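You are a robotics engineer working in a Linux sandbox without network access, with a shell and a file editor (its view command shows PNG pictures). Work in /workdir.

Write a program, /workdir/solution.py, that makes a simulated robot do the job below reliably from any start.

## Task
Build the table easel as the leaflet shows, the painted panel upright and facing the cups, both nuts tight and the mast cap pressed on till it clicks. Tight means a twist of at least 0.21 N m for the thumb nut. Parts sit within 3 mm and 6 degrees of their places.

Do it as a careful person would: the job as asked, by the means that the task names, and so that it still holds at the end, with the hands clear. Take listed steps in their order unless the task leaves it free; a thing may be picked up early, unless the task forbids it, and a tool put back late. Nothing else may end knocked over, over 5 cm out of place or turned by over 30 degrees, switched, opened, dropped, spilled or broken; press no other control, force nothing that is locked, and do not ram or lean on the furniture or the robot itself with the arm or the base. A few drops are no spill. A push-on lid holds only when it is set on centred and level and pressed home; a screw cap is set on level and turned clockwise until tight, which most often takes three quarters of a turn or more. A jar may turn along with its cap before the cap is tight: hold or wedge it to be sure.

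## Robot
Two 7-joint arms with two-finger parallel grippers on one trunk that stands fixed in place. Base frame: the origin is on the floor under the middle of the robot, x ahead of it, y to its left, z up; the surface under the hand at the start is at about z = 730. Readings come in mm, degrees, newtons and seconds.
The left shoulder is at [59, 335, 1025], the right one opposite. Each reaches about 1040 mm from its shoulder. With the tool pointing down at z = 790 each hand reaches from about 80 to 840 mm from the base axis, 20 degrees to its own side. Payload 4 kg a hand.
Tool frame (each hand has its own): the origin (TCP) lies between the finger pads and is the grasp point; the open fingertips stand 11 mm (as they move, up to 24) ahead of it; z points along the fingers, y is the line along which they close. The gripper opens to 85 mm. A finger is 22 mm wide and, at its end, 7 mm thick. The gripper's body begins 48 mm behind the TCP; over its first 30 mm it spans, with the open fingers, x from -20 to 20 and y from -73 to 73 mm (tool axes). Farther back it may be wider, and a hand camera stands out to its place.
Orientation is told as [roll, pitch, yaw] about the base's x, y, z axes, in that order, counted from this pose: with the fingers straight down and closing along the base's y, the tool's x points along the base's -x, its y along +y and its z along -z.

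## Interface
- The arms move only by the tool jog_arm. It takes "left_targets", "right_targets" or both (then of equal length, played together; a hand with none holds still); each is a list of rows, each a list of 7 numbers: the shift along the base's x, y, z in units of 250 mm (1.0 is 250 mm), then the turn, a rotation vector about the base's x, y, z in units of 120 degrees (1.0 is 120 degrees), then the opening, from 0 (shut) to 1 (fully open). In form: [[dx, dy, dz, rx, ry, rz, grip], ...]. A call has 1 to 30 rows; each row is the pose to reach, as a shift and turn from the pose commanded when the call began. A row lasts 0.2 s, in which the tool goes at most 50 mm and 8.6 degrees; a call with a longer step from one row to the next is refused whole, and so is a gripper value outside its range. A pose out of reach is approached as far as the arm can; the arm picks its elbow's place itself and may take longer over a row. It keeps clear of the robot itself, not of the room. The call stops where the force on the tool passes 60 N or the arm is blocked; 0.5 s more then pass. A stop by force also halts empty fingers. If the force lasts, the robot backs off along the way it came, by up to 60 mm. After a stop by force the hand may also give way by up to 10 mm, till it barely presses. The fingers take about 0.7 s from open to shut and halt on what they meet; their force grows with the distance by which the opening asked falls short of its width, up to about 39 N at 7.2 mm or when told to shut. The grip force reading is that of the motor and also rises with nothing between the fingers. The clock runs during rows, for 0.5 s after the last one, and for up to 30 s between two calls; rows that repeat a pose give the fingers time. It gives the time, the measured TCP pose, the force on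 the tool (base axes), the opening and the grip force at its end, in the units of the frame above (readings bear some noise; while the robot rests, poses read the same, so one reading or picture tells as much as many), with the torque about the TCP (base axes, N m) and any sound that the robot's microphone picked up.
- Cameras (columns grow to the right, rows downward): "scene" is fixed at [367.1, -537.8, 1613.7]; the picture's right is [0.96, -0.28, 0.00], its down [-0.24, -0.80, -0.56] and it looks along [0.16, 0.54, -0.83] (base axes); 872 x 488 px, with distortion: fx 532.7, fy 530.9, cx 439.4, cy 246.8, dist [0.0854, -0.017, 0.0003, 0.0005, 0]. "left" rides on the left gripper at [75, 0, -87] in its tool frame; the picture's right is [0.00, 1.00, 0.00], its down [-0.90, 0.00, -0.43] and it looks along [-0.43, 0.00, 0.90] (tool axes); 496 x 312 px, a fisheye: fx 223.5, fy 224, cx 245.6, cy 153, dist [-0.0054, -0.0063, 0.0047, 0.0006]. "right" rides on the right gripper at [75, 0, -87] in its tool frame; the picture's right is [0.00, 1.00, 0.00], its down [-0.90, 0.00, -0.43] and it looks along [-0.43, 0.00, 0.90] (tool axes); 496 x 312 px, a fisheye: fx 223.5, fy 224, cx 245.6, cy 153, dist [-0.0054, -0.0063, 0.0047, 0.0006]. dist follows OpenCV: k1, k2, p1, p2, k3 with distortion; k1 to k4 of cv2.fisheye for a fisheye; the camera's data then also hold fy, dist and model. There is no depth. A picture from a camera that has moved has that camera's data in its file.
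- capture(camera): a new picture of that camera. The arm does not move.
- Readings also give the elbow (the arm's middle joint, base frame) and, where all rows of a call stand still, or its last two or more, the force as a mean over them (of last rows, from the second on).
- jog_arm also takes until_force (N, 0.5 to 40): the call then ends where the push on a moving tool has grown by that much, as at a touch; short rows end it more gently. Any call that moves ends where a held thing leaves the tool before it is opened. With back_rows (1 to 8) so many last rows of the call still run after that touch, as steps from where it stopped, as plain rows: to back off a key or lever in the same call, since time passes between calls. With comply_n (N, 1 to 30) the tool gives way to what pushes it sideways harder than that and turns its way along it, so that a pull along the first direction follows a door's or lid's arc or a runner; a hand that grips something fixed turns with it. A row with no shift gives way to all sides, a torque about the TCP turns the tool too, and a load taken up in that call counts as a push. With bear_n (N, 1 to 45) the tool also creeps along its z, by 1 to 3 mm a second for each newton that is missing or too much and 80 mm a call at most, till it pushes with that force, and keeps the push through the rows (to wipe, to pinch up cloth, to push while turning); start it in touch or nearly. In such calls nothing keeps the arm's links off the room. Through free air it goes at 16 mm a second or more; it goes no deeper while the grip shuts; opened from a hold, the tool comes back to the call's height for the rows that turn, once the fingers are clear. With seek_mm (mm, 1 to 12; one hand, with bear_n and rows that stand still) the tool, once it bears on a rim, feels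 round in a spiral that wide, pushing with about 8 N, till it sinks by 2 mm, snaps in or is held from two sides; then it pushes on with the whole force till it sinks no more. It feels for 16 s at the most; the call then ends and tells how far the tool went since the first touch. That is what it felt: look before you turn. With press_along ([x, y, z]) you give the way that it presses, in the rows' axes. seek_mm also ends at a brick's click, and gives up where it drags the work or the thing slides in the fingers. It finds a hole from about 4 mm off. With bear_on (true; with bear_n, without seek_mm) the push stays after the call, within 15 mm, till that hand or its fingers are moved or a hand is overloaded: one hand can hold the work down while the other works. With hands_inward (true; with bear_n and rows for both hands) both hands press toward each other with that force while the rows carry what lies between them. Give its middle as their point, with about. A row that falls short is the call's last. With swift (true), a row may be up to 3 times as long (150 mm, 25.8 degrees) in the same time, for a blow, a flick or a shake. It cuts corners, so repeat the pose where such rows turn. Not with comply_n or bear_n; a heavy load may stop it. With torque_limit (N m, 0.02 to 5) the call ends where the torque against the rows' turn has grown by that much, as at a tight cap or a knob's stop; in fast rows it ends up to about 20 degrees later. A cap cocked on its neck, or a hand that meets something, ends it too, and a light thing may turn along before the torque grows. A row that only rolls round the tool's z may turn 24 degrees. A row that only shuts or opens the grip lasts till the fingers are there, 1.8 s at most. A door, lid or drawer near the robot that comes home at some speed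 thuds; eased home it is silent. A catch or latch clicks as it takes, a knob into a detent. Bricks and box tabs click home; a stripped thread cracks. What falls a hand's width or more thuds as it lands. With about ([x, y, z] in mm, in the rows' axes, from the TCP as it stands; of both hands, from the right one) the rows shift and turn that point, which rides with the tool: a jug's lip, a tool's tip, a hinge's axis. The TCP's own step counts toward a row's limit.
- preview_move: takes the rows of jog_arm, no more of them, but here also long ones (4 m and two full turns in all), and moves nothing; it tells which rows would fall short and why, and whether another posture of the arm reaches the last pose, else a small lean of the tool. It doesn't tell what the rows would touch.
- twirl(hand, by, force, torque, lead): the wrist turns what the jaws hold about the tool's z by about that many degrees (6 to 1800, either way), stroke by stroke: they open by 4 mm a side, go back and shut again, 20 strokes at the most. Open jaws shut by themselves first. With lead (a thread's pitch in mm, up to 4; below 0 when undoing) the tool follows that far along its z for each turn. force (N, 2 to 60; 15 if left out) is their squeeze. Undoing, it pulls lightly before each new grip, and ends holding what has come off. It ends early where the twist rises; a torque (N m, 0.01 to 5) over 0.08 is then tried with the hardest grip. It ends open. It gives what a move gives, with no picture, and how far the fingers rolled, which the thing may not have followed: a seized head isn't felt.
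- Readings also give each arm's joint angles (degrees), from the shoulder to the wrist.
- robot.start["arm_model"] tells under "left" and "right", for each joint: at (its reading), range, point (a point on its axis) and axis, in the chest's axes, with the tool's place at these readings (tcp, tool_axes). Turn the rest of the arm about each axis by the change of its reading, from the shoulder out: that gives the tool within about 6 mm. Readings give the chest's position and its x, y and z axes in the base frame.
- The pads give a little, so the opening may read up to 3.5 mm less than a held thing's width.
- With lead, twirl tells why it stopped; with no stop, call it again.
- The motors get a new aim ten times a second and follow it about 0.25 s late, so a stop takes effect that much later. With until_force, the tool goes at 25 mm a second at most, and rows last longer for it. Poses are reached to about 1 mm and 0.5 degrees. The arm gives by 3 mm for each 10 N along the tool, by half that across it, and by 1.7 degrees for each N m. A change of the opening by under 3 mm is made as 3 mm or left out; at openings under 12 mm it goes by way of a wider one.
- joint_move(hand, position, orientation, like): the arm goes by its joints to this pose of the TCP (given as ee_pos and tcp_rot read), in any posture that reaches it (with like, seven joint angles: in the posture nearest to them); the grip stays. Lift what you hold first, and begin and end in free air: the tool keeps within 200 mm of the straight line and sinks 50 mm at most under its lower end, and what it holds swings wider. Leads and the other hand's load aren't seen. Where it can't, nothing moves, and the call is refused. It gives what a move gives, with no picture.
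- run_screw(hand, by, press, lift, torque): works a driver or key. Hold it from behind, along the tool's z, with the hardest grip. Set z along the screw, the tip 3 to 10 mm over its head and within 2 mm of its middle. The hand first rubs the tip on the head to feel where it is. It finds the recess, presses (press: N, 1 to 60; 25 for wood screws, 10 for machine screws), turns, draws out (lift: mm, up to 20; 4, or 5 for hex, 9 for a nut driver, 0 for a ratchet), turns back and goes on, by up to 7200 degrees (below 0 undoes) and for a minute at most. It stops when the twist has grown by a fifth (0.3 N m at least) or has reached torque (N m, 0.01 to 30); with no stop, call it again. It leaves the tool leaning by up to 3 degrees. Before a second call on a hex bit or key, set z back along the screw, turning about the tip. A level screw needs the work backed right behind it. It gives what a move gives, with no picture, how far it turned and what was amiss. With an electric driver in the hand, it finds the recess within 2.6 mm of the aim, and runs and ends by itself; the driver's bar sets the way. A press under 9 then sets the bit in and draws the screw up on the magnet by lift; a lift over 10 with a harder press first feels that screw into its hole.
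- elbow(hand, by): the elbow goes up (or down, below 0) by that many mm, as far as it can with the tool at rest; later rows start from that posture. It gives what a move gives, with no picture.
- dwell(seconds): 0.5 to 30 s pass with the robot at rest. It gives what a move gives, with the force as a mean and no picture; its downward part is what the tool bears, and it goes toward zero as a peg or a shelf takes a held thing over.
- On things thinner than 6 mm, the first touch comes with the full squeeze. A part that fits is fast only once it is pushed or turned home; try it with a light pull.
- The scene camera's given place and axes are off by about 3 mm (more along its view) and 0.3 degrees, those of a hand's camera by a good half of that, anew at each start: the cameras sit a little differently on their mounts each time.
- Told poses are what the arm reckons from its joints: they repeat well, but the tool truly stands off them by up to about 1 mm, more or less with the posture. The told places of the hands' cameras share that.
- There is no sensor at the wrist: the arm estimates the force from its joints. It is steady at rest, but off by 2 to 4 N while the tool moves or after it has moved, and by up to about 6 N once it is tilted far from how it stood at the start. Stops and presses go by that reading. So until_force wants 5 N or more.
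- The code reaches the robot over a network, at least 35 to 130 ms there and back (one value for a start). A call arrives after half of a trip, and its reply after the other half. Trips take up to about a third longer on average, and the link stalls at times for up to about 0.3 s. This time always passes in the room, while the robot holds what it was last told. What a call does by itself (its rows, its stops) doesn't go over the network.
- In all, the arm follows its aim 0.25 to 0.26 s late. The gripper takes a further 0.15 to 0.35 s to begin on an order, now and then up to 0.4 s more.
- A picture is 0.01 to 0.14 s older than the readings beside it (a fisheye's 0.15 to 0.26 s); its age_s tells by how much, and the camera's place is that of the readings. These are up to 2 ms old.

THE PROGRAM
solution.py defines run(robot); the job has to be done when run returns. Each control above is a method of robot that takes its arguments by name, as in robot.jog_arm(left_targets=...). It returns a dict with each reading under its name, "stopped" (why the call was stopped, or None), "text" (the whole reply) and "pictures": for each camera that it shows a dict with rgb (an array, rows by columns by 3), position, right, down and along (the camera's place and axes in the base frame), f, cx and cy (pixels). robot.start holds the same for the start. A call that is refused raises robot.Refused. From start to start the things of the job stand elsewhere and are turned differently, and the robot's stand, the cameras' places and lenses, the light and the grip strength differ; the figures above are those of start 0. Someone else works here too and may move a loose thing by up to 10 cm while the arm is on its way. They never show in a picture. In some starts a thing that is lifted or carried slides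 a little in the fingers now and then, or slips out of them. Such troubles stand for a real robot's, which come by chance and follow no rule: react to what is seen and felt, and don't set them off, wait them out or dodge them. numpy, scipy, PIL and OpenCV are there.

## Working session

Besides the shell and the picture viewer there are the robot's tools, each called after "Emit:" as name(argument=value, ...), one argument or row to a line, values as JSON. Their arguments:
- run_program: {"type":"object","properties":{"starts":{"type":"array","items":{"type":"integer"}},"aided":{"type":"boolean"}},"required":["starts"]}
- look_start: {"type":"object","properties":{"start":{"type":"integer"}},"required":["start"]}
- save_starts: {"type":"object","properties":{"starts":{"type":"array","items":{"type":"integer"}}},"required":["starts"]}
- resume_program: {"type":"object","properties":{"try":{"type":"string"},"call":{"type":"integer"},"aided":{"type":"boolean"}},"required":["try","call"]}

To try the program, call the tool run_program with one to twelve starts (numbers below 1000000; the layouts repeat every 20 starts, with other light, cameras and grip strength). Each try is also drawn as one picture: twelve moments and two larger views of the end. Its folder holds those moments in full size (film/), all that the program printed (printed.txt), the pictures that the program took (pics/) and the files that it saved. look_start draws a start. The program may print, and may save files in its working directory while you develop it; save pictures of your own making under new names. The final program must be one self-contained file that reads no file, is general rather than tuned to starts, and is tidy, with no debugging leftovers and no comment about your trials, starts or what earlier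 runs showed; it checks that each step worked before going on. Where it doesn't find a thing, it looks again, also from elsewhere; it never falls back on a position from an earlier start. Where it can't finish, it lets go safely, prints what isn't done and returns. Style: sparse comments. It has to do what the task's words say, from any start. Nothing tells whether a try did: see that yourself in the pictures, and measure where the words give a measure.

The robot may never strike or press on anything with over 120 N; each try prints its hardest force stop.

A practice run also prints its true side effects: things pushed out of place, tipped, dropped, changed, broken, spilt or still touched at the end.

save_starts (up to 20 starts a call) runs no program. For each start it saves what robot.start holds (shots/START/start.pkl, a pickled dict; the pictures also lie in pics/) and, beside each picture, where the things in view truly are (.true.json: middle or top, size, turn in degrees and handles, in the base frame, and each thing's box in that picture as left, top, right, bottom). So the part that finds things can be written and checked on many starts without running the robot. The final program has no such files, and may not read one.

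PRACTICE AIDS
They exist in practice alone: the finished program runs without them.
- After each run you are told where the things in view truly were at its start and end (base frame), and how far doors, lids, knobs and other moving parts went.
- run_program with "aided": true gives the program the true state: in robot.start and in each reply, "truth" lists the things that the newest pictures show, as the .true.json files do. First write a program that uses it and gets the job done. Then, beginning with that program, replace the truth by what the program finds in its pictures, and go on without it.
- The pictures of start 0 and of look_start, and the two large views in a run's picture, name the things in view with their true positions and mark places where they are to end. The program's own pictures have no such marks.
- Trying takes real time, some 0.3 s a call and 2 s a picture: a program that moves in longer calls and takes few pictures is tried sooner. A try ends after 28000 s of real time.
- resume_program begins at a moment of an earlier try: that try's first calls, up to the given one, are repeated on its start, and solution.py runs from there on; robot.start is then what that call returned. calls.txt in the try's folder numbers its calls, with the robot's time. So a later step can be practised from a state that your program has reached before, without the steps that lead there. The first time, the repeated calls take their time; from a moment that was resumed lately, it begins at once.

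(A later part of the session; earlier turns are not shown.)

```bash
cd /workdir && ls -la . src runs
```

```text
.:
total 124
drwxr-xr-x  8 agent agent 4096 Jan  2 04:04 .
drwxr-xr-x 22 root  root  4096 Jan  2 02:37 ..
-rw-r--r--  1 agent agent 1984 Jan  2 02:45 base.py
-rw-r--r--  1 agent agent 3970 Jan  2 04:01 dev.py
-rw-r--r--  1 agent agent 6060 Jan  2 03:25 ex1.py
-rw-r--r--  1 agent agent 5697 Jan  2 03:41 ex2.py
-rw-r--r--  1 agent agent 2942 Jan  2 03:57 ex3.py
-rw-r--r--  1 agent agent 2868 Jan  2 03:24 exhelp.py
-rw-r--r--  1 agent agent  899 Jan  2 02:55 kin.py
-rw-r--r--  1 agent agent  451 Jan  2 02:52 mont.py
drwxr-xr-x  2 agent agent 4096 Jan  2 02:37 pics
-rw-r--r--  1 agent agent 1107 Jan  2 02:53 rect.py
drwxr-xr-x 41 agent agent 4096 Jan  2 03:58 runs
drwxr-xr-x 22 agent agent 4096 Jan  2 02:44 shots
-rwxr-xr-x  1 agent agent  115 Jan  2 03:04 show.sh
-rwxr-xr-x  1 agent agent  133 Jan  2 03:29 showall.sh
-rw-r--r--  1 agent agent 5113 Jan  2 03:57 solution.py
drwxr-xr-x  2 agent agent 4096 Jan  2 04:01 src
drwxr-xr-x  3 agent agent 4096 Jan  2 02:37 start0
-rw-r--r--  1 agent agent  714 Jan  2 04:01 t1.py
-rw-r--r--  1 agent agent 2278 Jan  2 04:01 t2.py
-rw-r--r--  1 agent agent 1180 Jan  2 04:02 t3.py
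-rw-r--r--  1 agent agent 2325 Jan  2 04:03 t4.py
-rw-r--r--  1 agent agent 1646 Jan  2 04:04 t5.py
drwxr-xr-x  2 agent agent 4096 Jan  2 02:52 tmp
-rw-r--r--  1 agent agent  706 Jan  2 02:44 truth.py

runs:
total 164
drwxr-xr-x 41 agent agent 4096 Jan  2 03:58 .
drwxr-xr-x  8 agent agent 4096 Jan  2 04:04 ..
drwxr-xr-x  4 agent agent 4096 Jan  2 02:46 002_start1
drwxr-xr-x  4 agent agent 4096 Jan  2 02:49 003_start1
drwxr-xr-x  4 agent agent 4096 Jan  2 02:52 004_start1
drwxr-xr-x  4 agent agent 4096 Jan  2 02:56 005_start1
drwxr-xr-x  4 agent agent 4096 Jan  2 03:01 006_start1
drwxr-xr-x  4 agent agent 4096 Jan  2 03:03 007_start2
drwxr-xr-x  4 agent agent 4096 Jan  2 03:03 007_start3
drwxr-xr-x  4 agent agent 4096 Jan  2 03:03 007_start5
drwxr-xr-x  4 agent agent 4096 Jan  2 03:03 007_start6
drwxr-xr-x  4 agent agent 4096 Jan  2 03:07 008_start1
drwxr-xr-x  4 agent agent 4096 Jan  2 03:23 009_start1
drwxr-xr-x  4 agent agent 4096 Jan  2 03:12 009_start15
drwxr-xr-x  4 agent agent 4096 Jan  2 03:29 010_start12
drwxr-xr-x  4 agent agent 4096 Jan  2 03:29 010_start5
drwxr-xr-x  4 agent agent 4096 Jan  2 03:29 010_start6
drwxr-xr-x  4 agent agent 4096 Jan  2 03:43 011_start12
drwxr-xr-x  4 agent agent 4096 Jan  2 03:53 011_start25
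drwxr-xr-x  4 agent agent 4096 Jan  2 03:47 011_start5
drwxr-xr-x  4 agent agent 4096 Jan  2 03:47 011_start6
drwxr-xr-x  4 agent agent 4096 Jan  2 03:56 012_start0
drwxr-xr-x  4 agent agent 4096 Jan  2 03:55 012_start1
drwxr-xr-x  4 agent agent 4096 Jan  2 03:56 012_start2
drwxr-xr-x  4 agent agent 4096 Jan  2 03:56 012_start3
drwxr-xr-x  4 agent agent 4096 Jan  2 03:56 012_start4
drwxr-xr-x  4 agent agent 4096 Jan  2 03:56 012_start5
drwxr-xr-x  4 agent agent 4096 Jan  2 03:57 012_start6
drwxr-xr-x  4 agent agent 4096 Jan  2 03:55 012_start7
drwxr-xr-x  4 agent agent 4096 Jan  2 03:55 012_start8
drwxr-xr-x  4 agent agent 4096 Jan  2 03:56 012_start9
drwxr-xr-x  4 agent agent 4096 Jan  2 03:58 013_start10
drwxr-xr-x  4 agent agent 4096 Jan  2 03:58 013_start11
drwxr-xr-x  4 agent agent 4096 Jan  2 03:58 013_start12
drwxr-xr-x  4 agent agent 4096 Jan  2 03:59 013_start13
drwxr-xr-x  4 agent agent 4096 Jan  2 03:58 013_start14
drwxr-xr-x  4 agent agent 4096 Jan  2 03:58 013_start15
drwxr-xr-x  4 agent agent 4096 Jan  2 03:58 013_start16
drwxr-xr-x  4 agent agent 4096 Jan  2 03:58 013_start17
drwxr-xr-x  4 agent agent 4096 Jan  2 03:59 013_start18
drwxr-xr-x  4 agent agent 4096 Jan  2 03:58 013_start19

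src:
total 40
drwxr-xr-x 2 agent agent 4096 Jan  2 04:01 .
drwxr-xr-x 8 agent agent 4096 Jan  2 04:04 ..
-rw-r--r-- 1 agent agent 2171 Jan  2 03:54 a_geom.py
-rw-r--r-- 1 agent agent 8514 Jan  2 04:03 b_shape.py
-rw-r--r-- 1 agent agent 1914 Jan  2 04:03 c_parts.py
-rw-r--r-- 1 agent agent 8627 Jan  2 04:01 d_view.py
```

```bash
cd /workdir && cat src/a_geom.py src/b_shape.py src/c_parts.py
```

```text
"""Builds the table easel with two arms and their hand cameras. Units: mm, degrees, newtons."""
import itertools

import cv2
import numpy as np
from scipy.spatial.transform import Rotation

cv2.setNumThreads(1)

X, Y, Z = np.eye(3)
DOWN = np.diag([-1., 1., -1.])
TABLE, MAT = 730., 742.


class Failed(Exception):
    pass


# ---------------------------------------------------------------- rigid motions

def norm(v):
    return np.sqrt(np.sum(np.square(v), axis=-1))


def unit(v):
    v = np.asarray(v, float)
    return v / (norm(v)[..., None] + 1e-12)


def cross(a, b):
    return a[..., [1, 2, 0]] * b[..., [2, 0, 1]] - a[..., [2, 0, 1]] * b[..., [1, 2, 0]]


def rot(vector):
    return cv2.Rodrigues(np.radians(np.asarray(vector, float)))[0]


def rotvec(R):
    return Rotation.from_matrix(R).as_rotvec(degrees=True)


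def angle(a, b):
    return np.degrees(np.arccos(np.clip(unit(a) @ unit(b), -1, 1)))


def swing(a, b):
    """The shortest turn that takes direction a to direction b."""
    axis = cross(unit(a), unit(b))
    if norm(axis) < 1e-6:
        axis = cross(unit(a), X if abs(unit(a)[0]) < .9 else Y)
    return rot(unit(axis) * angle(a, b))


def pose(p=(0, 0, 0), R=np.eye(3)):
    T = np.eye(4)
    T[:3, :3], T[:3, 3] = R, p
    return T


def inv(T):
    return pose(-T[:3, :3].T @ T[:3, 3], T[:3, :3].T)


def place(T, points):
    return np.asarray(points, float) @ T[:3, :3].T + T[:3, 3]


def shifted(T, d):
    return pose(T[:3, 3] + d, T[:3, :3])


def turned(T, vector, about=None):
    R = rot(vector)
    about = T[:3, 3] if about is None else about
    return pose(about + R @ (T[:3, 3] - about), R @ T[:3, :3])


def gap(A, B):
    """Distance and angle between two poses."""
    cosine = (np.sum(A[:3, :3] * B[:3, :3]) - 1) / 2
    return norm(A[:3, 3] - B[:3, 3]), np.degrees(np.arccos(np.clip(cosine, -1, 1)))


def between(A, B, mm=48., degrees=8.2):
    """Evenly spaced poses after A up to B."""
    d, r = B[:3, 3] - A[:3, 3], rotvec(B[:3, :3] @ A[:3, :3].T)
    n = int(max(1, np.ceil(norm(d) / mm), np.ceil(norm(r) / degrees)))
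    return [pose(A[:3, 3] + d * i / n, rot(r * i / n) @ A[:3, :3]) for i in range(1, n + 1)]


# ---------------------------------------------------------------- solids and shapes

def box(x, y, z, T=np.eye(4)):
    """A block from three ranges; a single number stands for plus and minus it."""
    lo, hi = np.array([(-a, a) if np.isscalar(a) else a for a in (x, y, z)], float).T
    return T @ pose((lo + hi) / 2), (hi - lo) / 2, False


def rod(radius, start, end, at=(0, 0, 0), axis=Z):
    middle = np.array(at, float) + axis * (start + end) / 2
    return pose(middle, swing(Z, axis)), np.array([radius, radius, (end - start) / 2]), True


class Solids:
    """Blocks and rods, for distances and lines of sight."""

    def __init__(self, T, half, is_round):
        self.T = np.reshape(T, (-1, 4, 4))
        self.half = np.reshape(half, (-1, 3))
        self.round = np.array(is_round, bool)

    @staticmethod
    def of(items):
        return Solids(*[[item[k] for item in items] for k in range(3)])

    @staticmethod
    def join(groups):
        groups = [Solids.of([])] + list(groups)
        return Solids(*[np.concatenate([getattr(g, k) for g in groups]) for k in ('T', 'half', 'round')])

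    def __len__(self):
        return len(self.round)

    def __getitem__(self, chosen):
        return Solids(self.T[chosen], self.half[chosen], self.round[chosen])

    def moved(self, T):
        return Solids(T @ self.T, self.half, self.round)

    def local(self, points):
        R, t = self.T[:, :3, :3], self.T[:, :3, 3]
        flat = points @ R.transpose(1, 2, 0).reshape(3, -1) - np.einsum('mi,mij->jm', t, R).ravel()
        return flat.reshape(len(points), 3, len(self)).transpose(1, 0, 2)

    def distance(self, points):
        """Signed distance of each point (rows) from each solid (columns)."""
        x, y, z = np.abs(self.local(points))
        a = np.where(self.round, np.sqrt(x * x + y * y), x) - self.half[:, 0]
        b = np.where(self.round, -1e3, y - self.half[:, 1])
        c = z - self.half[:, 2]
        outside = np.sqrt(np.maximum(a, 0) ** 2 + np.maximum(b, 0) ** 2 + np.maximum(c, 0) ** 2)
        return outside + np.minimum(np.maximum(np.maximum(a, b), c), 0)

    def spans(self, eye, points):
        """Where the lines from the eye (0) to the points (1) enter and leave each solid."""
        o = self.local(eye[None])
        d = self.local(points) - o + 1e-9
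        h = self.half.T[:, None]
        a, b = (-h - o) / d, (h - o) / d
        enter, leave = np.minimum(a, b).max(0), np.maximum(a, b).min(0)
        k = self.round
        if k.any():
            (ox, oy), (dx, dy) = o[:2, :, k], d[:2, :, k]
            square = dx * dx + dy * dy
            middle = -(ox * dx + oy * dy) / square
            width = np.sqrt(np.maximum(middle ** 2 - (ox * ox + oy * oy - self.half[k, 0] ** 2) / square, 0))
            enter[:, k], leave[:, k] = np.maximum(enter[:, k], middle - width), np.minimum(leave[:, k], middle + width)
        return np.maximum(enter, 0), np.minimum(leave, 1)


def ticks(half, step):
    n = max(1, int(round(2 * half / step)))
    return ((np.arange(n) + .5) / n * 2 - 1) * half


def circle(n):
    a = (np.arange(n) + .5) * 2 * np.pi / n
    return np.stack([np.cos(a), np.sin(a), 0 * a], 1)


def edges_of(item, step):
    """Rows of a point and the normals of the two faces that meet there."""
    T, h, is_round = item
    rows = []
    if is_round:
        for side, r in itertools.product((-1, 1), circle(max(10, int(6.3 * h[0] / step)))):
            rows.append((r * h[0] + Z * side * h[2], r, Z * side))
    else:
        for (a, b, c), i, j in itertools.product(((X, Y, Z), (Y, Z, X), (Z, X, Y)), (-1, 1), (-1, 1)):
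            along = ticks(h @ c, min(step * max(1, h @ c / 50), h @ c * .7))
            rows += [((a * i + b * j) * h + c * t, a * i, b * j) for t in along]
    rows = np.array(rows) @ T[:3, :3].T
    rows[:, 0] += T[:3, 3]
    return rows


def faces_of(item, step):
    """Rows of a point on the surface and its normal."""
    T, h, is_round = item
    rows = []
    if is_round:
        rows += [(r * h[0] + Z * t, r) for r in circle(max(6, int(6.3 * h[0] / step))) for t in ticks(h[2], step)]
        for radius in ticks(h[0] / 2, step * .7) + h[0] / 2:
            rows += [(r * radius + Z * h[2] * s, Z * s) for r in circle(max(3, int(6.3 * radius / step))) for s in (-1, 1)]
    else:
        for (a, b, c), s in itertools.product(((X, Y, Z), (Y, Z, X), (Z, X, Y)), (-1, 1)):
            rows += [(a * u + b * v + c * h * s, c * s) for u in ticks(h @ a, step) for v in ticks(h @ b, step)]
    rows = np.array(rows) @ T[:3, :3].T
    rows[:, 0] += T[:3, 3]
    return rows


class Shape:
    """A rigid part: solids less cuts, perhaps with a dome (height of its centre, radius)."""

    def __init__(self, colour, solids, cuts=(), dome=None, step=3.):
        self.colour, self.dome, self.step = colour, dome, step
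        self.solids, self.cuts = Solids.of(solids), Solids.of(cuts)
        edges = np.concatenate([edges_of(item, step) for item in [*solids, *cuts]])
        p, a, b = edges.transpose(1, 0, 2)
        signs = np.array([(-1, -1), (-1, 1), (1, -1), (1, 1)])
        filled = np.stack([self.holds(p + .1 * (i * a + j * b)) for i, j in signs], 1)
        corner = signs[filled.argmax(1)]
        edges[:, 1:] *= -corner[..., None]
        keep = filled.sum(1) == 1
        if dome:
            keep &= p[:, 2] < dome[0] / 2
        self.edges = edges[keep]
        area = np.sum(self.solids.half * np.roll(self.solids.half, 1, 1)) * 8
        faces = np.concatenate([faces_of(item, max(3., np.sqrt(area / 250))) for item in solids])
        self.faces = faces[self.holds(faces[:, 0] - .1 * faces[:, 1]) & ~self.holds(faces[:, 0] + .1 * faces[:, 1])]
        self.hull = np.concatenate([edges_of(item, 3.)[:, 0] for item in solids])
        if dome:
            n = unit(np.vstack([circle(12) + Z * k for k in (0, .6, 2)]))
            self.faces = np.concatenate([self.faces, np.stack([n * dome[1] + Z * dome[0], n], 1)])
            self.hull = np.vstack([self.hull, n * dome[1] + Z * dome[0], Z * sum(dome)])
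        self.bulk = Solids.of([rod(dome[1], 0, sum(dome) - 1)]) if dome else self.solids
        self.middle = (self.hull.min(0) + self.hull.max(0)) / 2
        self.radius = norm(self.hull - self.middle).max()

    def holds(self, points):
        return (self.solids.distance(points) < 0).any(1) & ~(self.cuts.distance(points) < 0).any(1)

    def hides(self, eye, points):
        enter, leave = self.solids.spans(eye, points)
        length = np.maximum(leave - enter, 0)
        if len(self.cuts):
            a, b = self.cuts.spans(eye, points)
            length -= np.maximum(np.minimum(leave[..., None], b[:, None]) - np.maximum(enter[..., None], a[:, None]), 0).sum(2)
        hidden = length.max(1) * norm(points - eye) > .6
        if self.dome:
            to, sight = Z * self.dome[0] - eye, unit(points - eye)
            hidden |= (norm(cross(sight, to)) < self.dome[1] - .5) & (norm(points - eye) > sight @ to)
        return hidden

    def outline(self, eye):
        """Visible edge points, with the unit vectors across the edges as the eye sees them."""
        p, a, b = self.edges.transpose(1, 0, 2)
        sight = unit(eye - p)
        fa, fb = np.sum(a * sight, 1), np.sum(b * sight, 1)
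        keep = (np.maximum(fa, fb) > .15) & (fa * fa + fb * fb > .1)
        points, across = [p[keep]], [unit(a * fb[:, None] - b * fa[:, None])[keep] * np.sign(fb - fa)[keep, None]]
        rims = [np.minimum(fa, fb)[keep] < 0]
        rods = self.solids[self.solids.round]
        for T, h in zip(rods.T, rods.half):
            e = place(inv(T), eye)
            if np.hypot(*e[:2]) > max(1.5 * h[0], .3 * abs(e[2])):
                for s in (-1, 1):
                    phi = np.arctan2(e[1], e[0]) + s * np.arccos(h[0] / np.hypot(*e[:2]))
                    n, t = np.array([np.cos(phi), np.sin(phi), 0]), ticks(h[2], self.step)
                    points.append(place(T, n * h[0] + np.outer(t, Z)))
                    across.append(np.tile(T[:3, :3] @ n, (len(t), 1)))
        if self.dome:
            n = circle(24) @ swing(Z, eye - Z * self.dome[0]).T
            n = n[n[:, 2] > -.35]
            points.append(n * self.dome[1] + Z * self.dome[0])
            across.append(n)
        points, across = np.concatenate(points), np.concatenate(across)
        rims = np.r_[rims[0], np.ones(len(points) - len(rims[0]), bool)]
        seen = ~self.hides(eye, points + across * .3 * rims[:, None])
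        return points[seen], across[seen], rims[seen]


# ---------------------------------------------------------------- the kit

POST = 90.
SIDES = (-1, 1)

SHAPES = {
    'base': Shape('wood', [box((-110, 40), 120, (-26, 0))],
                  [box(7.3, (s * POST - 7.3, s * POST + 7.3), (-21, 0)) for s in SIDES]
                  + [rod(20, -5, 0, (-80, s * 36, 0)) for s in SIDES]),
    'upright': Shape('wood', [box(7, 7, (-20, 0)), box(10, 10, (0, 146)), rod(3.5, 146, 184)],
                     [rod(4.3, -10, 10, (0, 0, 32), X)]),
    'peg': Shape('brown', [rod(7.8, -14, 0), rod(4, 0, 29.3)], step=2.),
    'ledge': Shape('wood', [box((-32, 18), 114, (0, 20)), box((-32, -24), 64, (20, 30))],
                   [box((-24, -19), 64, (10, 20))]
                   + [box(10.5, (s * POST - 10.5, s * POST + 10.5), (0, 20)) for s in SIDES]
                   + [box((-32, -10.5), (s * POST - 10.5, s * POST + 10.5), (0, 5)) for s in SIDES]),
    'rail': Shape('wood', [box(13, 110, (0, 22))],
                  [box(4.5, 8, (0, 22)), rod(4.3, -13, -4.5, (0, 0, 11), X), rod(4.3, 4.5, 13, (0, 0, 11), X)]
                  + [rod(4.5, 0, 22, (0, s * POST, 0)) for s in SIDES]),
    'washer': Shape('slate', [rod(11, 0, 4)], [rod(4.5, 0, 4)], step=2.),
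    'nut': Shape('brass', [rod(7, 0, 3), rod(13.6, 3, 14)], [rod(3.9, 0, 14)], step=2.),
    'mast': Shape('wood', [box(4.2, 7.7, (-21, 0)), box(7, 11, (0, 56)), rod(4, 56, 65)],
                  [rod(4.3, -4.2, 4.2, (0, 0, -11), X)], step=2.),
    'panel': Shape('white', [box(2, 60, (0, 150))]),
    'clamp': Shape('wood', [box((-38, 14), 20, (0, 12)), box((-38, -30), 20, (-11, 0))], [box(7.5, 11.5, (0, 12))], step=2.),
    'cap': Shape('brown', [rod(9.5, 0, 8)], [rod(4.2, 0, 8)], dome=(11.5, 10.8), step=2.),
    'cup': Shape('white', [rod(19, 0, 34)], [rod(16, 3, 34)]),
    'block': Shape('wood', [box(15, 13, (0, 10.5))], step=2.),
    'mat': Shape('grey', [box(165, 430, (-12, 0))], step=2.),
}
```

```bash
cd /workdir && cat src/d_view.py dev.py t5.py ex3.py kin.py
```

```text
# ---------------------------------------------------------------- the gripper

EYE = np.array([75., 0, -87])


def tip(width):
    """How far the fingertips stand ahead of the tool's origin."""
    return 24.5 - 57 * (1 - np.sqrt(1 - ((width / 2 - 5) / 57) ** 2))


def fingers(width):
    w, t = width / 2, tip(width)
    items = [box(20, 42, (-100, -48))]
    for s in SIDES:
        mirror = pose(R=rot(Z * (90 - 90 * s)))
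        items += [box(11, (w, w + 7), (t - 37.5, t), mirror), box(7, (w + 7, w + 13), (t - 45, t - 7), mirror),
                  box(14, (w + 5, w + 31), (t - 62, t - 38), mirror), box(20, (10, w + 12), (-80, t - 42), mirror),
                  box(14, (w + 10, max(66, w + 33)), (-90, t - 50), mirror)]
    return Solids.of(items)


# ---------------------------------------------------------------- pictures

class View:
    """A hand camera's picture. The mount is its correction, which all its pictures share."""

    def __init__(self, picture, tool, width, mount):
        self.rgb = np.ascontiguousarray(picture['rgb'])
        self.focal = np.array([picture['f'], picture['fy']])
        self.centre = np.array([picture['cx'], picture['cy']])
        self.bend = picture['dist']
        u, _, vt = np.linalg.svd(np.array([picture[k] for k in ('right', 'down', 'along')], float).T)
        self.told = pose(picture['position'], u @ vt)
        self.tool, self.width, self.mount = tool, width, mount
        self.fingers = fingers(width).moved(tool)
        mix = np.array([[.33, .8, .6], [.33, 0, -1.2], [.33, -.8, .6]], np.float32)
        self.image = self.rgb.astype(np.float32) @ mix

    @property
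    def T(self):
        return self.told @ self.mount.error

    def project(self, points):
        T = self.T
        p = (points - T[:3, 3]) @ T[:3, :3]
        r = np.sqrt(p[..., 0] ** 2 + p[..., 1] ** 2) + 1e-9
        t = np.arctan2(r, p[..., 2])
        s, k = np.minimum(t * t, 2.), self.bend
        scale = t * (1 + s * (k[0] + s * (k[1] + s * (k[2] + s * k[3])))) / r
        return p[..., :2] * scale[..., None] * self.focal + self.centre

    def shows(self, uv, margin=4):
        h, w = self.rgb.shape[:2]
        return ((norm(uv - self.centre) < w / 2 - 14 - margin) & (uv[..., 1] > margin) & (uv[..., 1] < h - 1 - margin))

    def sample(self, image, uv):
        uv = uv.astype(np.float32)
        return cv2.remap(image, uv if uv.ndim == 3 else uv[None], None, cv2.INTER_LINEAR, borderMode=cv2.BORDER_REPLICATE)

    def clear(self, points, others):
        """Which points neither the fingers nor other things hide."""
        eye = self.T[:3, 3]
        enter, leave = self.fingers.spans(eye, points)
        free = (leave - enter).max(1, initial=0) < .004
        if len(points):
            sight = unit(points - eye)
            for thing in others:
                to = thing.middle - eye
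                near = (norm(cross(sight, to)) < thing.shape.radius) & free
                if near.any():
                    back = inv(thing.T)
                    free[near] = ~thing.shape.hides(place(back, eye), place(back, points[near] - sight[near] * 1.5))
        return free

    def edges(self, points, across, reach):
        """Offsets (px) along `across` to the nearest strong edges, their strengths, and px per mm."""
        uv = self.project(points)
        step = (self.project(points + across * .25) - uv) * 4
        scale = norm(step)
        n = step / scale[:, None]
        offsets = np.arange(-reach - 1.5, reach + 1.6, .5)
        line = uv[:, None] + n[:, None] * offsets[:, None]
        beside = (n[:, ::-1] * [1, -1])[:, None]
        profile = sum(self.sample(self.image, line + beside * k) for k in (-1, 0, 1)) / 3
        slope = norm(profile[:, 4:] - profile[:, :-4]) / 2
        a, b, c = slope[:, :-2], slope[:, 1:-1], slope[:, 2:]
        at = offsets[3:-3]
        worth = np.where((b >= a) & (b > c), np.minimum(b, 10 + b * .3) * np.exp(-.7 * (at / reach) ** 2), 0)
        k, rows = worth.argmax(1), np.arange(len(uv))
        a, b, c = a[rows, k], b[rows, k], c[rows, k]
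        found = at[k] + np.clip(.25 * (a - c) / np.minimum(a - 2 * b + c, -1e-6), -.25, .25)
        return found, np.where(worth[rows, k] > 0, b, 0), scale


class Mount:
    def __init__(self):
        self.error = np.eye(4)


class Thing:
    def __init__(self, kind, T):
        self.kind, self.shape, self.T = kind, SHAPES[kind], T

    @property
    def middle(self):
        return place(self.T, self.shape.middle)

    def outline(self, view, others=()):
        """Edge points that the view should show, and the directions across them, in the thing's axes."""
        points, across, rims = self.shape.outline(place(inv(self.T), view.T[:3, 3]))
        world = place(self.T, points)
        keep = view.shows(view.project(world))
        keep[keep] = view.clear(world[keep], [t for t in others if t is not self])
        return points[keep], across[keep], rims[keep]


def nudged(T, delta, about):
    return shifted(turned(T, delta[3:], about), delta[:3])


def offset(T, prior, about):
    """The shift of a point (in the thing's axes) and the turn that lead from the prior to T."""
    return np.r_[place(T, about) - place(prior, about), rotvec(T[:3, :3] @ prior[:3, :3].T)]


def doubt(shift, turn, R=np.eye(3)):
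    """Information matrix from standard deviations along and about the axes R."""
    out = np.zeros((6, 6))
    out[:3, :3] = R @ np.diag(np.broadcast_to(shift, 3) ** -2.) @ R.T
    out[3:, 3:] = R @ np.diag(np.broadcast_to(turn, 3) ** -2.) @ R.T
    return out


def measure(thing, view, outline, reach):
    """Weighted rows of the least-squares problem that moves a thing's outline onto the picture's edges."""
    points, across = place(thing.T, outline[0]), outline[1] @ thing.T[:3, :3].T
    found, strength, scale = view.edges(points, across, reach)
    weight = np.clip((strength - 2.5) / 8, 0, 1) / (1 + (found / (.3 * reach)) ** 2)
    weight = np.sqrt(weight * np.minimum(1, scale * thing.shape.step / 4)) / .5
    rows = np.hstack([across, np.radians(cross(points - thing.middle, across))]) * (scale * weight)[:, None]
    return rows, found * weight


def refine(thing, views, others=(), reaches=(6, 4, 3, 2, 1.5), trust=None, prior=None):
    """Fits a thing's pose to the pictures. Returns the information that they gave."""
    trust = doubt(10., 15.) if trust is None else trust
    prior = thing.T if prior is None else prior
    drawn = None
    for reach in reaches:
        if drawn is None or np.hypot(*gap(drawn, thing.T)) > 4:
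            drawn, outlines = thing.T, [(v, thing.outline(v, others)) for v in views]
        H, g = np.zeros((6, 6)), -trust @ offset(thing.T, prior, thing.shape.middle)
        for view, outline in outlines:
            if len(outline[0]):
                rows, misses = measure(thing, view, outline, reach)
                H += rows.T @ rows
                g += rows.T @ misses
        thing.T = nudged(thing.T, np.linalg.solve(H + trust, g), thing.middle)
    return H


def calibrate(things, views, trusts, reaches=(4, 3, 2, 1.5)):
    """Fits the things' poses and the cameras' mounts together."""
    mounts = list({id(v.mount): v.mount for v in views}.values())
    priors = [t.T for t in things]
    outlines = [(i, v, t.outline(v, things)) for i, t in enumerate(things) for v in views]
    n = 6 * (len(things) + len(mounts))
    for reach in reaches:
        H, g = np.zeros((n, n)), np.zeros(n)
        known = [(t.T, p, t.shape.middle, k) for t, p, k in zip(things, priors, trusts)]
        known += [(m.error, np.eye(4), np.zeros(3), doubt(1.5, .2)) for m in mounts]
        for i, (T, prior, about, trust) in enumerate(known):
            H[6 * i:6 * i + 6, 6 * i:6 * i + 6] = trust
            g[6 * i:6 * i + 6] = -trust @ offset(T, prior, about)
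        for i, view, outline in outlines:
            if len(outline[0]):
                rows, misses = measure(things[i], view, outline, reach)
                R, arm = view.told[:3, :3], things[i].middle - view.T[:3, 3]
                rows = np.hstack([rows, -rows[:, :3] @ R, -(rows[:, 3:] + np.radians(cross(arm, rows[:, :3]))) @ R])
                k = np.r_[6 * i + np.arange(6), 6 * (len(things) + mounts.index(view.mount)) + np.arange(6)]
                H[np.ix_(k, k)] += rows.T @ rows
                g[k] += rows.T @ misses
        delta = np.linalg.solve(H, g).reshape(-1, 6)
        for thing, d in zip(things, delta):
            thing.T = nudged(thing.T, d, thing.middle)
        for mount, d in zip(mounts, delta[len(things):]):
            mount.error = nudged(mount.error, d, mount.error[:3, 3])
import glob,pickle,sys,time,os
os.environ.setdefault('OPENBLAS_NUM_THREADS','1')
exec(''.join(open(f).read() for f in sorted(glob.glob('/workdir/src/*.py'))))
np.set_printoptions(precision=2,suppress=True,linewidth=190)
CAM=pose(EYE,np.array([[0,1,0],[-.9037,0,-.4281],[-.4281,0,.9037]]).T)
def views_of(path):
    P=pickle.load(open(path,'rb')); M={'left':Mount(),'right':Mount()}; out=[]; fs={}
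    names=sorted(glob.glob(os.path.dirname(path)+'/pics/*.png'))[-len(P):]
    for c,name in zip(P,names+[None]*99):
        if c['model']!='fisheye': out.append(None); continue
        if 'hands' in c: h=c['cam']; p,R,w=c['hands'][h]; tool=pose(p,R)
        else:
            h='left' if 'left' in name else 'right'; w=85
            tool=pose(c['position'],np.array([c[k] for k in ('right','down','along')]).T)@inv(CAM)
        v=View(c,tool,w,M[h]); v.truth=c.get('truth'); v.hand=h; v.hands=c.get('hands'); out.append(v)
    return out
def survey(n): return views_of(glob.glob(f'/workdir/runs/01[23]_start{n}/pics.pkl')[0])
def draw(view,things,s=4,crop=None,others=None,pad=15,size=None):
    uv=np.concatenate([view.project(place(t.T,t.shape.hull)) for t in (crop or things)])
    x0,y0=np.maximum(uv.min(0)-pad,0).astype(int); x1,y1=np.minimum(uv.max(0)+pad,[496,312]).astype(int)
    if x1<=x0+3 or y1<=y0+3: return np.zeros((8,8,3),np.uint8)
    if size: s=size/max(x1-x0,y1-y0)
    im=cv2.resize(view.rgb[y0:y1,x0:x1],None,fx=s,fy=s,interpolation=cv2.INTER_CUBIC)
    for t in things:
        p,a,r=t.outline(view,things if others is None else others)
        for q,k in zip(view.project(place(t.T,p)),r):
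            u,v=((q-[x0,y0]+.5)*s-.5).round().astype(int); im[max(v,0):max(v+2,0),max(u,0):max(u+2,0)]=(0,0,255) if k else (0,160,0)
    return im
def sheet(ims,out='tmp/a.png',width=1700):
    rows=[[]]
    for i in ims:
        if sum(j.shape[1]+4 for j in rows[-1])+i.shape[1]>width and rows[-1]: rows.append([])
        rows[-1].append(i)
    rs=[]
    for r in rows:
        h=max(i.shape[0] for i in r); rs.append(np.hstack([np.pad(i,((0,h-i.shape[0]),(0,4),(0,0))) for i in r]))
    w=max(r.shape[1] for r in rs)
    cv2.imwrite('/workdir/'+out,np.vstack([np.pad(r,((0,4),(0,w-r.shape[1]),(0,0))) for r in rs])[...,::-1])
def at(kind,c,R=np.eye(3)): return Thing(kind,pose(np.array(c,float)-R@SHAPES[kind].middle,R))
def kit(O):
    O=np.array(O,float); L=rot(Y*90)
    return [Thing('base',pose(O+[610,55,768])),at('upright',O+[552,240,752],L),at('upright',O+[552,296,752],L),at('mast',O+[462,427,749],L),
      at('peg',O+[503,-125,750],L),at('peg',O+[503,-177,750],L),at('peg',O+[487,-229,750],L.T),at('washer',O+[415,-135,752]),at('washer',O+[415,-185,752])]
def origin(v): return np.array(min([t for t in v.truth if 'upright' in t['name']],key=lambda t:t['centre'][1])['centre'])-[552,240,752]
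def table(thing,views,others,least=6):
    """mean residual (mm) per straight edge or circle"""
    acc={}
    for v in views:
        p,a,r=thing.outline(v,others)
        if not len(p): continue
        f,s,k=v.edges(place(thing.T,p),a@thing.T[:3,:3].T,2.5)
        E=thing.shape.edges
        for q,n,ff,ss,kk in zip(p,a,f,s,k):
            if ss<6 or kk<1.0: continue
            d=norm(E[:,0]-q); i=d.argmin()
            if d[i]>1e-6: key='sil z%d'%(round(q[2]/12)*12); acc.setdefault(key,[]).append(ff/kk); continue
            e=E[i]; m=e[1] if abs(e[1]@n)>abs(e[2]@n) else e[2]; o=e[2] if m is e[1] else e[1]
            if abs(m@n)<.85: continue
            if np.abs(m).max()>.9999: j=np.abs(m).argmax(); key='%s=%g(%s)'%('xyz'[j],round(q[j],1),'+' if m[j]>0 else '-'); acc.setdefault(key,[]).append(ff/kk/n[j])
            else: key='round %s'%np.round(q@np.abs(e[2]),1)+('o' if not thing.shape.cuts.__len__() or np.abs(thing.shape.cuts.distance(q[None])).min()>.01 else 'i'); acc.setdefault(key,[]).append(ff/kk/(m@n))
    print(thing.kind,'  '.join('%s:%+.2f/%d'%(k,np.median(x),len(x)) for k,x in sorted(acc.items()) if len(x)>=least))
from dev import *
from scipy.optimize import least_squares
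def marks(w,p):
    hx,dy,th,dt=p; t=tip(w)+dt; P=[];A=[]
    for s in SIDES:
        y=w/2+dy
        for u in np.linspace(.25,.75,3): P.append([hx,s*(y+th*u),t]); A.append([.7,0,.7])
        for u in np.linspace(-.8,.8,6): P.append([hx*u,s*y,t]); A.append([0,-s,.4])
        for u in np.linspace(3,28,6): P.append([-hx,s*y,t-u]); A.append([0,-s,0])
        for u in np.linspace(1.5,6,3): P.append([hx,s*(y+th),t-u]); A.append([0,s,0])
    P=np.array(P); A=np.array(A,float)
    tang=np.array(([Y]*3+[X]*6+[Z]*9)*2); m=unit(cross(P-EYE,tang)); return P,m*np.sign(np.sum(m*A,1))[:,None]
S=[]
for n in range(20):
    V=survey(n); O=origin(V[0]); T=kit(O)+[Thing('mat',pose(O+[540,55,742]))]; calibrate(T,V,[doubt(.1,.1)]*len(T),(6,4,3,2,1.5)); S+= [V[0::2],V[1::2]]
p=np.array([10.6,.2,6.5,-1.8])
for it in range(3):
    obs=[]
    for vs in S:
        P,A=marks(85.2,p); F=[];
        for v in vs:
            f,s,k=v.edges(place(v.tool,P),A@v.tool[:3,:3].T,4); F.append(np.where(s>8,f/k,np.nan))
        obs.append(np.nanmedian(F,0))
    obs=np.array(obs); P0=P.copy()
    r=least_squares(lambda q:np.sum((marks(85.2,q)[0]-P0)*A,1)-np.nanmedian(obs,0),p); p=r.x; print(p,r.fun)
J=A[:,:]; d=[]
for o in obs:
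    k=np.isfinite(o); d.append(np.linalg.lstsq(A[k],o[k],rcond=None)[0])
d=np.array(d)@CAM[:3,:3]; print('finger offset in cam axes: mean',d[0::2].mean(0),d[1::2].mean(0),'sd',d.std(0))
m=np.array([offset(vs[0].mount.error,np.eye(4),np.zeros(3)) for vs in S]); print('mount mean',m[0::2].mean(0),m[1::2].mean(0),'sd',m.std(0))
print(np.corrcoef(d.T,m[:,:3].T)[:3,3:].diagonal())
import pickle
LOG=open('log.txt','w',buffering=1)
def log(*a): print(*a,file=LOG)
np.set_printoptions(precision=2,suppress=True,linewidth=200)
class B:
    def __init__(s,robot):
        s.r=robot; s.last=dict(robot.start); s.aim={h:s.at(h) for h in('left','right')}; s.pics=[]
        for h in ('left','right'): s.keep(h,robot.start)
    def at(s,h): return pose(s.last[h+'_ee_pos'],Rotation.from_euler('xyz',s.last[h+'_tcp_rot'],degrees=True).as_matrix()@DOWN)
    def play(s,paths,**kw):
        n=max(map(len,paths.values())); a={}
        for h,p in paths.items():
            p=p+p[-1:]*(n-len(p)); A=s.aim[h]
            a[h+'_targets']=[[*map(float,(T[:3,3]-A[:3,3])/250),*map(float,rotvec(T[:3,:3]@A[:3,:3].T)/120),1.0] for T in p]; s.aim[h]=p[-1]
        o=s.r.jog_arm(**a,**kw); s.last.update(o)
        if o['stopped'] or 'reach' in o['text']: log('!!',o['stopped'],[l for l in o['text'].split('\n') if 'reach' in l])
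    def keep(s,h,o):
        c=dict(o['pictures'][h]); c['hands']={k:(s.at(k)[:3,3],s.at(k)[:3,:3],s.last[k+'_opening']) for k in('left','right')}; c['cam']=h; c['truth']=o.get('truth'); s.pics.append(c)
    def cap(s,h):
        o=s.r.capture(camera=h); s.last.update(o); s.keep(h,o)
    def err(s,h): 
        T=s.at(h); return np.r_[T[:3,3]-s.aim[h][:3,3],rotvec(T[:3,:3]@s.aim[h][:3,:3].T)]
def run(robot):
    b=B(robot); T=robot.start['truth']
    O=np.array(min([t for t in T if 'upright' in t['name']],key=lambda t:t['centre'][1])['centre'])-[552,240,752]
    for x,z,pitch,dy in [(440,990,15,0),(440,990,15,160),(440,990,15,320),(540,1010,-5,320),(540,1010,-5,160),(540,1010,-5,0)]:
        R=rot(Y*pitch)@DOWN; P={}
        for h,y in (('left',130),('right',-350)):
            G=pose(O+[x,y+dy,z]-R@[75,0,-87],R); P[h]=between(b.aim[h],G)+[G]
        b.play(P); e0=b.err('left'); t0=b.last['t']; b.cap('left'); e1=b.err('left'); b.cap('right'); log(t0,b.last['t'],e0,e1,b.err('left'),b.err('right'))
    pickle.dump(b.pics,open('pics.pkl','wb'))
    if False:
        h='left'; G=pose(O+[610,77,940],rot(Z*90)@DOWN)
        b.play({'right':between(b.aim['right'],pose([450,-400,1000],DOWN)),h:between(b.aim[h],shifted(G,Z*40))})
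        b.play({h:between(b.aim[h],G)}); log('arrive',b.err(h)); b.last.update(robot.dwell(seconds=1)); log('dwell',b.err(h))
        log('plain small steps')
        for d in ([.3,0],[.6,0],[1,0],[1.5,0],[1,0],[.5,0],[0,0],[0,.5],[0,1],[0,1.5],[0,1],[0,.5],[0,0]):
            b.play({h:[shifted(G,[*d,0])]}); log(d,b.at(h)[:3,3]-G[:3,3],b.err(h)[3:])
        log('with hop')
        for d in ([0,0],[0,0],[.3,0],[.6,0],[1,0],[.5,0],[0,0],[0,.5],[0,1],[0,.5],[0,0]):
            H=shifted(G,[*d,0]); b.play({h:[shifted(H,Z*8),shifted(H,Z*8),shifted(H,Z*4),H]}); log(d,b.at(h)[:3,3]-G[:3,3],b.err(h)[3:])
        log('down in steps')
        for k in range(1,6):
            b.play({h:[shifted(G,-Z*2*k)]},until_force=8); log(b.last['t'],b.err(h),b.last['left_ft_force'])
class Chain:
    def __init__(s, start, h):
        m = start['arm_model'][h]
        s.at = np.radians(m['at']); s.lo, s.hi = np.radians(np.array(m['range']).T)
        s.pt = np.array(m['point'], float) + start['chest position']
        s.ax = np.array(m['axis'], float); s.ax /= np.linalg.norm(s.ax, axis=1, keepdims=True)
        s.tcp = np.array(m['tcp']) + start['chest position']
        s.R = np.array(m['tool_axes'], float).T
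        s.K = [np.array([[0,-a[2],a[1]],[a[2],0,-a[0]],[-a[1],a[0],0]]) for a in s.ax]
        s.K2 = [k@k for k in s.K]
    def fk(s, q):
        R = np.eye(3); t = np.zeros(3); P = []; A = []
        for i in range(7):
            P.append(R@s.pt[i]+t); A.append(R@s.ax[i])
            d = q[i]-s.at[i]
            R = R@(np.eye(3)+np.sin(d)*s.K[i]+(1-np.cos(d))*s.K2[i])
            t = P[-1]-R@s.pt[i]
        return R@s.tcp+t, R@s.R, np.array(P), np.array(A)
```

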